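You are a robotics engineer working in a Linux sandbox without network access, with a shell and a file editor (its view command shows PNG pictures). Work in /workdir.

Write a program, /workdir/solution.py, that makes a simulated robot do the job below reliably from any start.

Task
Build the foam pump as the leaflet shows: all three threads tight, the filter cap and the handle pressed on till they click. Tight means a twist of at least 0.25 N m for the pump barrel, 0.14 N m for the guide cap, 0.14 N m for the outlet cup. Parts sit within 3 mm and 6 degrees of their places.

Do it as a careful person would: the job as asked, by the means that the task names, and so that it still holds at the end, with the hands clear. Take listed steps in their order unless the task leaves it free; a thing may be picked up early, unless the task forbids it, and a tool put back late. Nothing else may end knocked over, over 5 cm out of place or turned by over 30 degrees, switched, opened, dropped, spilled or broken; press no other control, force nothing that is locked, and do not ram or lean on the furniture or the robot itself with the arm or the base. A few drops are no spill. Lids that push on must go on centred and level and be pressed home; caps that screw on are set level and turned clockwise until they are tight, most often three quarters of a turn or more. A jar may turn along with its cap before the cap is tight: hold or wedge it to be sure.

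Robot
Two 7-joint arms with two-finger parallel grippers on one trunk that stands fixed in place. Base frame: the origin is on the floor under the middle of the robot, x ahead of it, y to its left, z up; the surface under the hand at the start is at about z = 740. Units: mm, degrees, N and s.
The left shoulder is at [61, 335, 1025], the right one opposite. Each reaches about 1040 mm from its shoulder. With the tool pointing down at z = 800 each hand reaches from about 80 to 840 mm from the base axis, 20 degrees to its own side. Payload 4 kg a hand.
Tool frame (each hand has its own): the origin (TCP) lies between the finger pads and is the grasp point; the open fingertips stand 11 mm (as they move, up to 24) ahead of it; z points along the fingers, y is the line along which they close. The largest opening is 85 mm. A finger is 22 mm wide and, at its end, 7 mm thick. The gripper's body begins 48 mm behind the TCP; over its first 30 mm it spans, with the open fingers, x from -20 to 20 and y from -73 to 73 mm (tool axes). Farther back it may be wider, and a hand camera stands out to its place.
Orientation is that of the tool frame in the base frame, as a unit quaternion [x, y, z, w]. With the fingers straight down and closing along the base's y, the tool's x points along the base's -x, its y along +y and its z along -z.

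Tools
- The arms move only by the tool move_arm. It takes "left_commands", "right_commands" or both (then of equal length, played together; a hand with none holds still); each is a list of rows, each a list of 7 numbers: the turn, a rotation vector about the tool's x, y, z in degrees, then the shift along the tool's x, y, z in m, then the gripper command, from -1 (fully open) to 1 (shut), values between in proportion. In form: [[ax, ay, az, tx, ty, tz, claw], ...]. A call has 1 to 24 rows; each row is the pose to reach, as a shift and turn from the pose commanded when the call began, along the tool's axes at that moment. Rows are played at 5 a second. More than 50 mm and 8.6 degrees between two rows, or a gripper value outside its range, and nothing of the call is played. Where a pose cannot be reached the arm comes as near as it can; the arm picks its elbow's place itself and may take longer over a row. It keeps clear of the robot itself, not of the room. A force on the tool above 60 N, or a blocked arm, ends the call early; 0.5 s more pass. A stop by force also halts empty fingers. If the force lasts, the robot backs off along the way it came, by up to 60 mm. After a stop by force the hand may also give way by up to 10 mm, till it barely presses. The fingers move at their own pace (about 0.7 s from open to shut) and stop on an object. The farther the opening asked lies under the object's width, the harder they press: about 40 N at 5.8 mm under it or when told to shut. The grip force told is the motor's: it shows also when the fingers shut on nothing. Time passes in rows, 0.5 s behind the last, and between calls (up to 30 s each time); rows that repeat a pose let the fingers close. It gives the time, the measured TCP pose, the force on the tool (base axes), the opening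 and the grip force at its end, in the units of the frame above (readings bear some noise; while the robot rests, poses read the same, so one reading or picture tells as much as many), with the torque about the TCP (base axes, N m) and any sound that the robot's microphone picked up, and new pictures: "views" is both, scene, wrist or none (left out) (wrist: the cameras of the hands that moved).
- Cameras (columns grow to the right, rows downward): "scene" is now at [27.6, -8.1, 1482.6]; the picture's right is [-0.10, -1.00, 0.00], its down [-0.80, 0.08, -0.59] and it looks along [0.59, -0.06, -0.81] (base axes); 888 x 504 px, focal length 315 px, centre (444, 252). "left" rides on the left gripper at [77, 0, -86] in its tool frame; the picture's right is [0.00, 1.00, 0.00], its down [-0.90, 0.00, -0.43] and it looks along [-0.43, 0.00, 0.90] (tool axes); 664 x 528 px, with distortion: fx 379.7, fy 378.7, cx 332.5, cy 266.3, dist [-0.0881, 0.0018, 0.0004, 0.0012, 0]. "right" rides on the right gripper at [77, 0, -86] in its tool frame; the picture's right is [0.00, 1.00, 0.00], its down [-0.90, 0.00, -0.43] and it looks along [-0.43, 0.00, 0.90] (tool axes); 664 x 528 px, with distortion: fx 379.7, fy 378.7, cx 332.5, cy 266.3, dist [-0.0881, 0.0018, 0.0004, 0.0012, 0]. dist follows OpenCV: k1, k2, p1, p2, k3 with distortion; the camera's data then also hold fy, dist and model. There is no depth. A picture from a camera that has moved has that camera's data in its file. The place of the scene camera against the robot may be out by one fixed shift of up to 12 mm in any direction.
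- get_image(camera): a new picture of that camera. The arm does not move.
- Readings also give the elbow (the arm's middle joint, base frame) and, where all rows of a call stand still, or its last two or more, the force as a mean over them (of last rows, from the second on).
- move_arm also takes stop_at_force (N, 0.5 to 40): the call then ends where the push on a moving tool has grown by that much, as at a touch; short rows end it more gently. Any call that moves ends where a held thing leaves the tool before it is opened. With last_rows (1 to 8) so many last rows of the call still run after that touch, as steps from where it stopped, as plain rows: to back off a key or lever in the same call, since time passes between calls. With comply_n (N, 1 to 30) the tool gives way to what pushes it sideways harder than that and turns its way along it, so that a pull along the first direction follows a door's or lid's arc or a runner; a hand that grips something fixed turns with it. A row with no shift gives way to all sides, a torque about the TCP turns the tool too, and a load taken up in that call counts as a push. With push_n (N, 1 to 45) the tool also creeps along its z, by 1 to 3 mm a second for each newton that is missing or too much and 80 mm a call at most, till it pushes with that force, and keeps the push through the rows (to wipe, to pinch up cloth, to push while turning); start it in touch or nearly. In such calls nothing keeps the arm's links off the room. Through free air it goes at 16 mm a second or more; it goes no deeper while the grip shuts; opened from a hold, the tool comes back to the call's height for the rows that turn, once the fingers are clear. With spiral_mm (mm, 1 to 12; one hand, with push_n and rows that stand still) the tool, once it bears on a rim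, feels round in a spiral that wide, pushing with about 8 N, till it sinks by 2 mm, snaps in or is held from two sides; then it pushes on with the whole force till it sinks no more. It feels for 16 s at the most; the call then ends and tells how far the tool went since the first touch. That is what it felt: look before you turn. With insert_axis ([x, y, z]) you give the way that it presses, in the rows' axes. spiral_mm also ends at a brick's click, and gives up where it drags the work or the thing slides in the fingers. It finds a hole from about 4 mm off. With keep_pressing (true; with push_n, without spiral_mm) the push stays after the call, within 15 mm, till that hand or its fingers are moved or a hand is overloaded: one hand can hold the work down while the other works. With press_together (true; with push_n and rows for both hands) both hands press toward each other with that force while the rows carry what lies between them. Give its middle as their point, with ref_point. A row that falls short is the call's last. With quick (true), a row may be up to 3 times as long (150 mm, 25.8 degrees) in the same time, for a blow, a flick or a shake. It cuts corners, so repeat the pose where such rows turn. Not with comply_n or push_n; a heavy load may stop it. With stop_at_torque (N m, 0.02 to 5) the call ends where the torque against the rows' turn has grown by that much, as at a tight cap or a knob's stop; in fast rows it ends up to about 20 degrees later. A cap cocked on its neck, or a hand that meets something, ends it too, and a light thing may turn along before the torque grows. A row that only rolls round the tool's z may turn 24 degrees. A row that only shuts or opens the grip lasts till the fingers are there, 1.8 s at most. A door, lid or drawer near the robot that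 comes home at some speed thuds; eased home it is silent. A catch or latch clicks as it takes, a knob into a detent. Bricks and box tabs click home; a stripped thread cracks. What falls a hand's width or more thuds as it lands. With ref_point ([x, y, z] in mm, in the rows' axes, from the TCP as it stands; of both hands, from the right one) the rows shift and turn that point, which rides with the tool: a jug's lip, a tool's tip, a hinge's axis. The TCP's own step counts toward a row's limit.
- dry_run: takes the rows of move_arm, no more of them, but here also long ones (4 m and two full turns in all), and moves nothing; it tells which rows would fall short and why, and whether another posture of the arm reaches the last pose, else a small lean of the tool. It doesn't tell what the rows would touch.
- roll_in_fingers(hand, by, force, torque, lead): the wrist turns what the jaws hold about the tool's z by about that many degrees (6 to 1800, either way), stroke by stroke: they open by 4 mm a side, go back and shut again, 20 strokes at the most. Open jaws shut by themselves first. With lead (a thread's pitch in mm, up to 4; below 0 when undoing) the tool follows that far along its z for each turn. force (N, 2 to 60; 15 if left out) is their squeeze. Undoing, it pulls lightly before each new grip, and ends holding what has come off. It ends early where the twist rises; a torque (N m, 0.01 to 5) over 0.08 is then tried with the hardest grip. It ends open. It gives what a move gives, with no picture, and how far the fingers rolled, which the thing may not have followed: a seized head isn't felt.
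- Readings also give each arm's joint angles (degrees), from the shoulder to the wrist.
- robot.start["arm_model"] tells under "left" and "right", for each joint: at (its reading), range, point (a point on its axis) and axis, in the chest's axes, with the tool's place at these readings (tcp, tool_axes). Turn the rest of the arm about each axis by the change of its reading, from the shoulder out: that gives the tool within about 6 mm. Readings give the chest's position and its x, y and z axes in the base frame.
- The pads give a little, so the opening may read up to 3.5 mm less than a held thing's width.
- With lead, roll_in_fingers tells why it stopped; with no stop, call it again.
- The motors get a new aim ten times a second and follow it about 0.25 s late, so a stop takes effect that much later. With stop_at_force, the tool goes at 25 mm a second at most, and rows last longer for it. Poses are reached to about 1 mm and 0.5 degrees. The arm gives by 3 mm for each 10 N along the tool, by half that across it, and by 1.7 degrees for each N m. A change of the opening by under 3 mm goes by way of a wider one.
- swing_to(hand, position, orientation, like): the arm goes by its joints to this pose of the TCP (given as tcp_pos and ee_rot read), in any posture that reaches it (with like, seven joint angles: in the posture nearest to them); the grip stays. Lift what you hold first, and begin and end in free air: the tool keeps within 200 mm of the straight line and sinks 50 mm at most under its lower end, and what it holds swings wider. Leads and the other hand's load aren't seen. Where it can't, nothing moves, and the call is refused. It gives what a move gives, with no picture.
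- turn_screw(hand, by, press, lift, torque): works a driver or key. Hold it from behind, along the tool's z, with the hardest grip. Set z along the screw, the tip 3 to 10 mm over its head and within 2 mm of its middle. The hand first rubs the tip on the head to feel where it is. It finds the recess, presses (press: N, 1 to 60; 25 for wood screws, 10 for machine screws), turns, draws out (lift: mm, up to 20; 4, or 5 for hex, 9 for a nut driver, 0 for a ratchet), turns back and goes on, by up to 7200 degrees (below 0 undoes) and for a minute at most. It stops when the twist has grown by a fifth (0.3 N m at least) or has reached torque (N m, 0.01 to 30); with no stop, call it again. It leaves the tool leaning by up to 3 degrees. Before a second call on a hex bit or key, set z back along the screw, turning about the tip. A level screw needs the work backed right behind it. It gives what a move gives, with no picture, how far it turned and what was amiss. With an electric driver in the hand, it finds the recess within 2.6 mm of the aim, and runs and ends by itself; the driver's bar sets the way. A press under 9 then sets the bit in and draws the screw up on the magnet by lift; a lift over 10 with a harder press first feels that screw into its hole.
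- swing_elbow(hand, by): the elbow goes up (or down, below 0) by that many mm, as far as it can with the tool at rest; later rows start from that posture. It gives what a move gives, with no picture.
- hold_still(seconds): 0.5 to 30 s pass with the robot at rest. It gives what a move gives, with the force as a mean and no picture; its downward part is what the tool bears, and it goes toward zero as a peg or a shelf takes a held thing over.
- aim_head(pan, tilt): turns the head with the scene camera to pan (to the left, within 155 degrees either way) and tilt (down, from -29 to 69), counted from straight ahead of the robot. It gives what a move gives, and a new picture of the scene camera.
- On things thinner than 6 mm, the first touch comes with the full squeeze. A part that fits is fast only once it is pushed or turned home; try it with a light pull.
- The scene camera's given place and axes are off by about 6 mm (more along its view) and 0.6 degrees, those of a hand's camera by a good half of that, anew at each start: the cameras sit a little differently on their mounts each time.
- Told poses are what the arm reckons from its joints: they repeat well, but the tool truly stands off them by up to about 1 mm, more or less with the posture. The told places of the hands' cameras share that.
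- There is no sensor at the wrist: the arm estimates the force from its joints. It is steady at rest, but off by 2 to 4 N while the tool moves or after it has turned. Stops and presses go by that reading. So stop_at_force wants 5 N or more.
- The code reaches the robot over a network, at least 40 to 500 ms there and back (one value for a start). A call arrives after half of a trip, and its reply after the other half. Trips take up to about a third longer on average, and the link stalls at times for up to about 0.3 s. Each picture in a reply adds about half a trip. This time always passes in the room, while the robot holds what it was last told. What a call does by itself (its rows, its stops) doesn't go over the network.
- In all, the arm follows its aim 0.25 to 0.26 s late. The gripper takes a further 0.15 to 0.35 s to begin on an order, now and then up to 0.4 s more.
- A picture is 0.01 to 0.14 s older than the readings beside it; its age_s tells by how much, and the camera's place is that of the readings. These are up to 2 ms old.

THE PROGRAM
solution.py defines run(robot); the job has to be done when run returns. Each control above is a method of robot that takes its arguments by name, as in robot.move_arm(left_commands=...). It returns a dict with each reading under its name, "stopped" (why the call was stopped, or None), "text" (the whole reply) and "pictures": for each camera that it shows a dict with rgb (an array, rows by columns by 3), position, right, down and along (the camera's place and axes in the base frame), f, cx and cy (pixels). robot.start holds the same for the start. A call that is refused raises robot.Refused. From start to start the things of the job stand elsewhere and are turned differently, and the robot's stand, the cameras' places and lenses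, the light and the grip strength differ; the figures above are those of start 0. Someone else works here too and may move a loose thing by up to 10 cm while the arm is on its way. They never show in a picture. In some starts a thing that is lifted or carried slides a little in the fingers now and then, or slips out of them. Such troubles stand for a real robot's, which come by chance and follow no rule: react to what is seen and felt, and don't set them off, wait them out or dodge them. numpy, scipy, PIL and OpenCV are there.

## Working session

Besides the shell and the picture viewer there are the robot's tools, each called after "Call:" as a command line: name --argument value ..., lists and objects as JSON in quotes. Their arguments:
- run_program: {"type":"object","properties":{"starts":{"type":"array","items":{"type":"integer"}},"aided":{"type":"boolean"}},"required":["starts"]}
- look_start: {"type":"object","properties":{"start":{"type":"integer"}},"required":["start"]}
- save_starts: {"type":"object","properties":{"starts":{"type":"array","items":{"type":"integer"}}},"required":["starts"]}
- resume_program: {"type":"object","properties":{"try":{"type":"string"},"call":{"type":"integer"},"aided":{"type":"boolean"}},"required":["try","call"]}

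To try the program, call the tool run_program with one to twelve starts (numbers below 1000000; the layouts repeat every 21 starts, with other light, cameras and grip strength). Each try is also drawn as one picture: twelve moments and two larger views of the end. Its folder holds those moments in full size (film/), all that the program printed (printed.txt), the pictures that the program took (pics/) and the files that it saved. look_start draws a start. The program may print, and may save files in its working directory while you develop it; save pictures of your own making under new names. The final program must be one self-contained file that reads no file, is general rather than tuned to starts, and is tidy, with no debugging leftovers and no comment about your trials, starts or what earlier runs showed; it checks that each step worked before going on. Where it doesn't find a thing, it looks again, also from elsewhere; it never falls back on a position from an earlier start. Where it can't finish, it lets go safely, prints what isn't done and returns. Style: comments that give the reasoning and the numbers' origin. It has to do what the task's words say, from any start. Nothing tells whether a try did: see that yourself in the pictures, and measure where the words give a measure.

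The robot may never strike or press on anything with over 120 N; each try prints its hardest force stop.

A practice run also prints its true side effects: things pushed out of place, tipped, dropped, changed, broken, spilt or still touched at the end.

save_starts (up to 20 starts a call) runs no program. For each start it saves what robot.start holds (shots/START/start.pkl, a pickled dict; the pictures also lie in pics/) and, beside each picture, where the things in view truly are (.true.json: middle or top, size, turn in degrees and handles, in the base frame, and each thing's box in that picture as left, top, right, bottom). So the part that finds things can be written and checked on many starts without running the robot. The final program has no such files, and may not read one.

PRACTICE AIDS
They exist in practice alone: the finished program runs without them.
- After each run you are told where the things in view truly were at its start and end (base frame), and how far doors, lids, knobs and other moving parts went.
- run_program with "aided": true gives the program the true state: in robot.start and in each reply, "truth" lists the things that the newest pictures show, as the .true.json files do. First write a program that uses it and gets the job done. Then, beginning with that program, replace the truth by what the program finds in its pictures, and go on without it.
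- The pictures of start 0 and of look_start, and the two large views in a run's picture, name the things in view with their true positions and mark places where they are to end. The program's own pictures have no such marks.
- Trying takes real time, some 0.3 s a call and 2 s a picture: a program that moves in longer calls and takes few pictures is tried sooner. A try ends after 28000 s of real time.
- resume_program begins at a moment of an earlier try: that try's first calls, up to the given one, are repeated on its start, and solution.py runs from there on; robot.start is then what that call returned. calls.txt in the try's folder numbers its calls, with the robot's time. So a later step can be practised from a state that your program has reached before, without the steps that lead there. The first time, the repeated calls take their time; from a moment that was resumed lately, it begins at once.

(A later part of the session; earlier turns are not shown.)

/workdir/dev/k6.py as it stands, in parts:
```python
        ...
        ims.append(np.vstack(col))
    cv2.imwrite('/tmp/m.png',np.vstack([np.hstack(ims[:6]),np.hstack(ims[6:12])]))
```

Call:
run_program --starts '[230,231,232,233,234]'

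```text
start 230: the program ran to its end; ended at 1078 s after 336 calls; force stops 0; side effects: none; picture: runs/029_start230/film.png
truly, at the start (base frame, mm): marble middle [517.0, 85.0, 748.0], turned 99.0 degrees; valve cage middle [880.0, 282.0, 750.0], turned -104.0 degrees; marble middle [789.0, 341.0, 748.0], turned -147.0 degrees; valve cage middle [548.0, 240.0, 750.0], turned 101.0 degrees; barrel seal middle [683.0, 332.0, 760.0], turned -102.0 degrees; piston middle [833.0, 215.0, 803.0], turned -15.0 degrees; rubber buffer middle [529.0, -84.0, 745.0], turned -11.0 degrees; air filter middle [458.0, -120.0, 753.0], turned -118.0 degrees; pump barrel middle [700.0, 463.0, 792.0], turned -74.0 degrees; guide cap middle [772.0, -70.0, 751.0], turned -165.0 degrees; pump handle middle [588.0, -274.0, 753.0], turned -54.0 degrees; outlet cup middle [461.0, -436.0, 763.0], turned 45.0 degrees; filter cap middle [734.0, -231.0, 755.0], turned -30.0 degrees; parts board middle [673.0, 282.0, 749.0], turned -102.0 degrees; foam pump base middle [655.0, 50.0, 763.0], turned -90.0 degrees
truly, at the end (base frame, mm): marble middle [654.0, -28.0, 785.0], turned 81.0 degrees; valve cage middle [653.0, -28.0, 789.0], turned -106.0 degrees; barrel seal middle [655.0, 50.0, 769.0], turned -103.0 degrees; rubber buffer middle [655.0, 50.0, 893.0], turned -12.0 degrees; air filter middle [656.0, 128.0, 770.0], turned -117.0 degrees; pump barrel middle [655.0, 50.0, 824.0], turned -88.0 degrees; guide cap middle [655.0, 50.0, 876.0], turned -166.0 degrees; pump handle middle [655.0, 50.0, 921.0], turned -39.0 degrees; outlet cup middle [654.0, -28.0, 797.0], turned 45.0 degrees; filter cap middle [655.0, 128.0, 772.0], turned -1.0 degrees
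valve cage: the fingers did not close on it
The pump is built.

start 231: the program ran to its end; ended at 999 s after 311 calls; force stops 0; side effects: none; picture: runs/029_start231/film.png
truly, at the start (base frame, mm): marble middle [767.0, 69.0, 748.0], turned 15.0 degrees; valve cage middle [381.0, 59.0, 750.0], turned -19.0 degrees; marble middle [622.0, 176.0, 748.0], turned 131.0 degrees; valve cage middle [688.0, 437.0, 750.0], turned 89.0 degrees; barrel seal middle [530.0, 314.0, 760.0], turned -79.0 degrees; piston middle [717.0, 302.0, 803.0], turned -171.0 degrees; rubber buffer middle [759.0, -189.0, 745.0], turned 134.0 degrees; air filter middle [670.0, -203.0, 753.0], turned -135.0 degrees; pump barrel middle [801.0, 389.0, 792.0], turned -133.0 degrees; guide cap middle [663.0, -435.0, 751.0], turned 148.0 degrees; pump handle middle [817.0, -278.0, 753.0], turned -179.0 degrees; outlet cup middle [726.0, -62.0, 763.0], turned 117.0 degrees; filter cap middle [591.0, -258.0, 755.0], turned 94.0 degrees; parts board middle [540.0, 264.0, 749.0], turned -79.0 degrees; foam pump base middle [605.0, 0.0, 763.0], turned -90.0 degrees
truly, at the end (base frame, mm): marble middle [605.0, -78.0, 785.0], turned 132.0 degrees; valve cage middle [606.0, -78.0, 789.0], turned 89.0 degrees; barrel seal middle [605.0, 0.0, 769.0], turned -78.0 degrees; rubber buffer middle [605.0, 0.0, 893.0], turned 133.0 degrees; air filter middle [604.0, 77.0, 770.0], turned -134.0 degrees; pump barrel middle [605.0, 0.0, 824.0], turned -145.0 degrees; guide cap middle [605.0, 0.0, 876.0], turned 146.0 degrees; pump handle middle [605.0, -1.0, 921.0], turned -178.0 degrees; outlet cup middle [605.0, -78.0, 797.0], turned 119.0 degrees; filter cap middle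 [605.0, 78.0, 773.0], turned 94.0 degrees
The pump is built.

start 232: the program ran to its end; ended at 964 s after 304 calls; force stops 0; side effects: none; picture: runs/029_start232/film.png
truly, at the start (base frame, mm): marble middle [732.0, 160.0, 748.0], turned -14.0 degrees; valve cage middle [678.0, 336.0, 750.0], turned -87.0 degrees; marble middle [467.0, 120.0, 748.0], turned -123.0 degrees; valve cage middle [389.0, 203.0, 750.0], turned 147.0 degrees; barrel seal middle [530.0, 295.0, 760.0], turned -81.0 degrees; piston middle [827.0, 263.0, 803.0], turned -45.0 degrees; rubber buffer middle [368.0, -346.0, 745.0], turned 59.0 degrees; air filter middle [608.0, -328.0, 753.0], turned -177.0 degrees; pump barrel middle [649.0, 194.0, 792.0], turned 98.0 degrees; guide cap middle [571.0, -211.0, 751.0], turned 125.0 degrees; pump handle middle [762.0, -369.0, 753.0], turned -14.0 degrees; outlet cup middle [678.0, -233.0, 763.0], turned 120.0 degrees; filter cap middle [751.0, -61.0, 755.0], turned -56.0 degrees; parts board middle [538.0, 244.0, 749.0], turned -81.0 degrees; foam pump base middle [605.0, 0.0, 763.0], turned -90.0 degrees
truly, at the end (base frame, mm): marble middle [606.0, -78.0, 785.0], turned -19.0 degrees; valve cage middle [606.0, -77.0, 789.0], turned -87.0 degrees; barrel seal middle [605.0, 0.0, 769.0], turned -81.0 degrees; rubber buffer middle [605.0, 0.0, 893.0], turned 58.0 degrees; air filter middle [605.0, 78.0, 770.0], turned -176.0 degrees; pump barrel middle [605.0, 0.0, 824.0], turned 87.0 degrees; guide cap middle [605.0, 0.0, 876.0], turned 122.0 degrees; pump handle middle [605.0, 0.0, 921.0], turned -16.0 degrees; outlet cup middle [606.0, -78.0, 797.0], turned 121.0 degrees; filter cap middle [605.0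, 78.0, 772.0], turned -57.0 degrees
air filter: the fingers did not close on it
The pump is built.

start 233: the program ran to its end; ended at 1045 s after 310 calls; force stops 0; side effects: none; picture: runs/029_start233/film.png
truly, at the start (base frame, mm): marble middle [799.0, 130.0, 748.0], turned -165.0 degrees; valve cage middle [727.0, -41.0, 750.0], turned -118.0 degrees; marble middle [739.0, 26.0, 748.0], turned 131.0 degrees; valve cage middle [737.0, 305.0, 750.0], turned -37.0 degrees; barrel seal middle [444.0, 218.0, 760.0], turned -93.0 degrees; piston middle [722.0, 95.0, 803.0], turned -97.0 degrees; rubber buffer middle [573.0, -388.0, 745.0], turned -21.0 degrees; air filter middle [778.0, -181.0, 753.0], turned 31.0 degrees; pump barrel middle [729.0, 200.0, 792.0], turned -26.0 degrees; guide cap middle [435.0, -72.0, 751.0], turned 176.0 degrees; pump handle middle [435.0, -511.0, 753.0], turned 22.0 degrees; outlet cup middle [526.0, -284.0, 763.0], turned -178.0 degrees; filter cap middle [668.0, -314.0, 755.0], turned -40.0 degrees; foam pump base middle [605.0, -100.0, 763.0], turned -90.0 degrees; parts board middle [441.0, 167.0, 749.0], turned -93.0 degrees
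truly, at the end (base frame, mm): valve cage middle [605.0, -178.0, 789.0], turned -118.0 degrees; marble middle [605.0, -178.0, 785.0], turned 79.0 degrees; barrel seal middle [604.0, -99.0, 769.0], turned -92.0 degrees; piston middle [605.0, -100.0, 859.0], turned -127.0 degrees; rubber buffer middle [605.0, -100.0, 893.0], turned -21.0 degrees; air filter middle [605.0, -21.0, 770.0], turned 29.0 degrees; pump barrel middle [605.0, -100.0, 824.0], turned -37.0 degrees; guide cap middle [605.0, -100.0, 876.0], turned 175.0 degrees; pump handle middle [605.0, -100.0, 921.0], turned 22.0 degrees; outlet cup middle [605.0, -178.0, 797.0], turned -177.0 degrees; filter cap middle [605.0, -22.0, 773.0], turned -46.0 degrees
filter cap: it is not where it was
The pump is built.

start 234: the program ran to its end; ended at 1032 s after 314 calls; force stops 0; side effects: none; picture: runs/029_start234/film.png
truly, at the start (base frame, mm): marble middle [461.0, 66.0, 748.0], turned -80.0 degrees; valve cage middle [435.0, 134.0, 750.0], turned 118.0 degrees; marble middle [663.0, 129.0, 748.0], turned -20.0 degrees; valve cage middle [436.0, 275.0, 750.0], turned 116.0 degrees; barrel seal middle [559.0, 230.0, 760.0], turned -89.0 degrees; piston middle [724.0, 290.0, 803.0], turned -127.0 degrees; rubber buffer middle [590.0, -349.0, 745.0], turned -25.0 degrees; air filter middle [622.0, -244.0, 753.0], turned 13.0 degrees; pump barrel middle [884.0, 210.0, 792.0], turned -101.0 degrees; guide cap middle [705.0, -274.0, 751.0], turned -70.0 degrees; pump handle middle [473.0, -318.0, 753.0], turned 105.0 degrees; outlet cup middle [504.0, -193.0, 763.0], turned -41.0 degrees; filter cap middle [735.0, -146.0, 755.0], turned 97.0 degrees; foam pump base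 middle [605.0, -50.0, 763.0], turned -90.0 degrees; parts board middle [560.0, 179.0, 749.0], turned -89.0 degrees
truly, at the end (base frame, mm): marble middle [605.0, -128.0, 785.0], turned -77.0 degrees; valve cage middle [605.0, -128.0, 789.0], turned 115.0 degrees; barrel seal middle [605.0, -51.0, 769.0], turned -89.0 degrees; piston middle [606.0, -51.0, 859.0], turned -128.0 degrees; rubber buffer middle [605.0, -50.0, 893.0], turned -25.0 degrees; air filter middle [605.0, 28.0, 770.0], turned 13.0 degrees; pump barrel middle [605.0, -50.0, 824.0], turned -112.0 degrees; guide cap middle [605.0, -50.0, 876.0], turned -77.0 degrees; pump handle middle [606.0, -50.0, 921.0], turned 105.0 degrees; outlet cup middle [605.0, -128.0, 797.0], turned -38.0 degrees; filter cap middle [605.0, 28.0, 773.0], turned 97.0 degrees
The pump is built.
```

```bash
cd /workdir/runs; python3 - <<'E'
import glob,cv2,numpy as np
ims=[]
for d in sorted(glob.glob('028_*')+glob.glob('029_*')):
    f=sorted(glob.glob(d+'/film/11_*'))[0];im=cv2.imread(f);h,w=im.shape[:2]
    c=cv2.resize(im[int(h*.2):int(h*.9),int(w*.15):int(w*.85)],(320,182),interpolation=cv2.INTER_AREA)
    g=[p for p in sorted(glob.glob(d+'/pics/*.png')) if 'scene' not in p][-1];k=cv2.resize(cv2.imread(g)[::-1,::-1],(320,254),interpolation=cv2.INTER_AREA)
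    t=np.vstack([c,k]);cv2.putText(t,d[-3:],(4,18),0,.6,(0,255,255),2);ims.append(t)
ims.append(ims[0]*0)
cv2.imwrite('/tmp/m.png',np.vstack([np.hstack(ims[:6]),np.hstack(ims[6:])]))
E
grep -H . 02[789]_*/printed.txt | grep -v "is built" | sed 's|/printed.txt||'; cat 02[789]_*/printed.txt | grep -c "is built"; cmp 029_start234/solution.py ../solution.py && echo "solution.py is the tested file"; grep -n "open(\|pickle\|truth\|note(" ../solution.py; for d in /tmp/bash_jobs.$UID/*/; do [ -f $d/rc ] || echo "running: $d $(cat $d/pid)"; done; ps -eo pid,pgid,etime,args | grep -v "ps -eo" | grep -i "sleep\|mem.txt" | cut -c1-160
```

```text
027_start214:filter cap: it is not where it was
027_start215:rubber buffer: it slipped out of the fingers
027_start217:valve cage: it is not where it was
027_start218:barrel seal: it does not go in
027_start219:guide cap: it slipped out of the fingers
027_start220:rubber buffer: it does not go in
027_start220:rubber buffer: it does not go in
028_start225:pump handle: it is not where it was
028_start226:pump barrel: it does not go in
029_start230:valve cage: the fingers did not close on it
029_start232:air filter: the fingers did not close on it
029_start233:filter cap: it is not where it was
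21
solution.py is the tested file
running: /tmp/bash_jobs.1000/d199fa5b04f8/ 26095
26089 21704       00:02 sleep 3
26110 26095       00:00 grep -i sleep\|mem.txt
```

View /tmp/m.png

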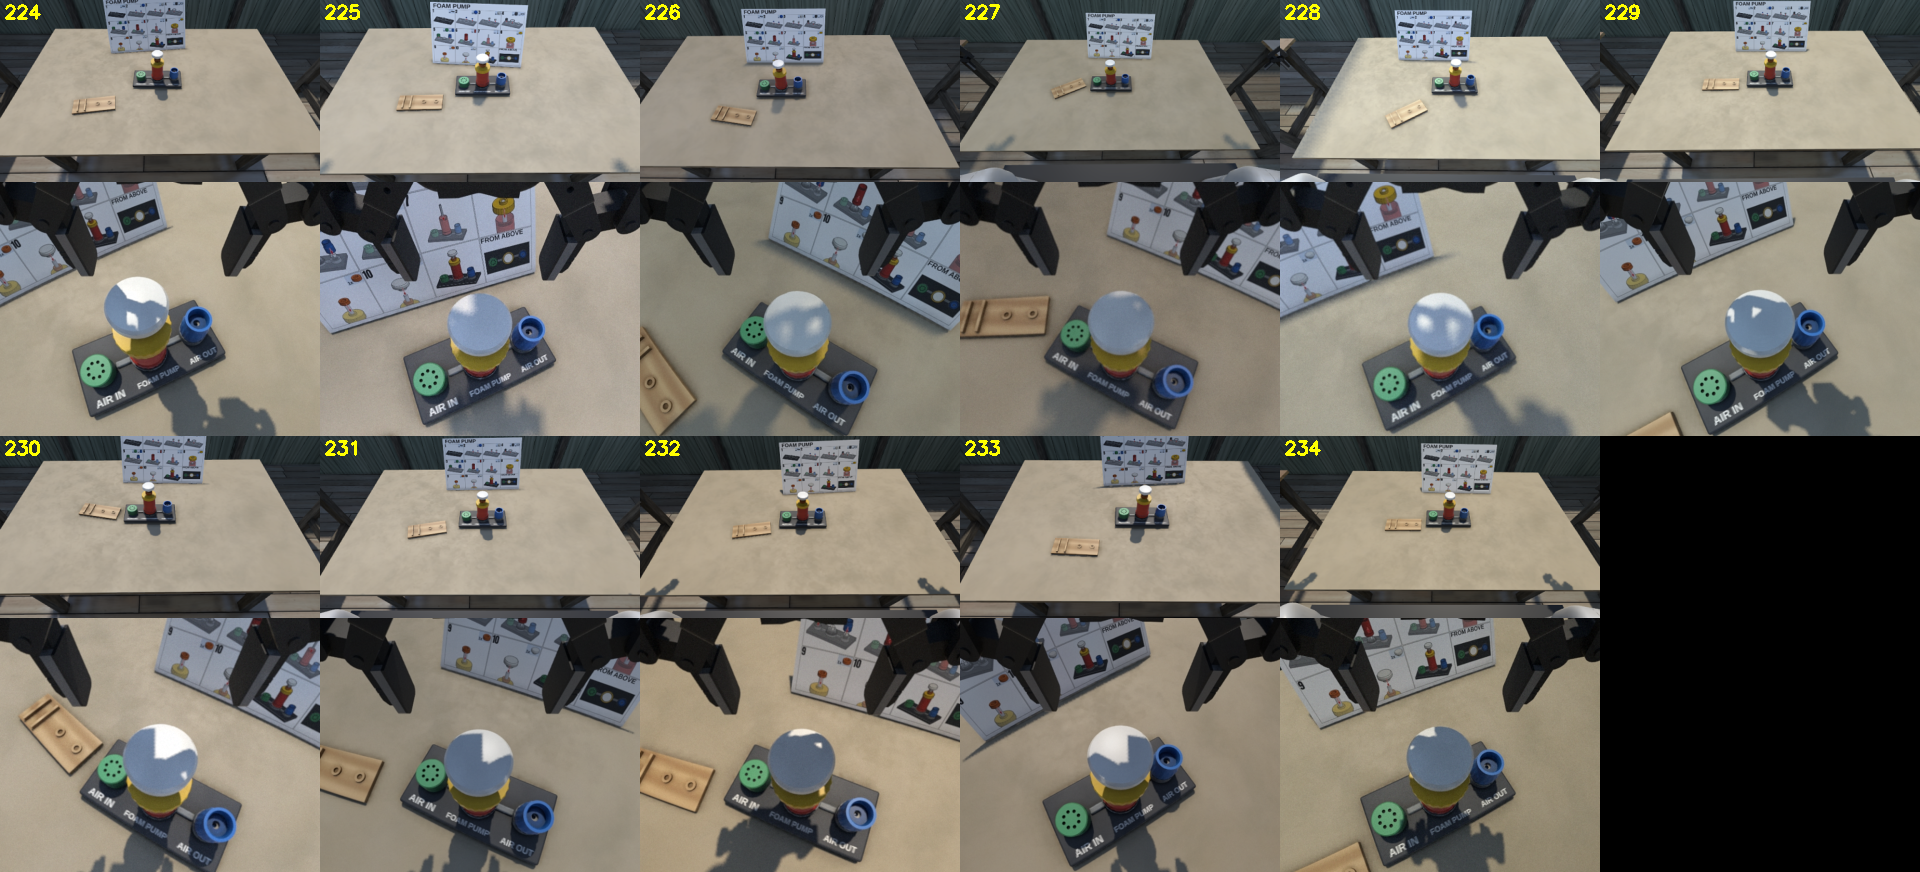

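```bash
kill -- -21704 2>/dev/null; cd /workdir; cmp solution.py dev/old/final_v2.py && echo same; python3 -m py_compile solution.py && echo compiles; wc -l solution.py; grep -nE "open\(|truth|pickle|np\.load|imread|imwrite" solution.py | head
```

```text
same
compiles
1770 solution.py
```

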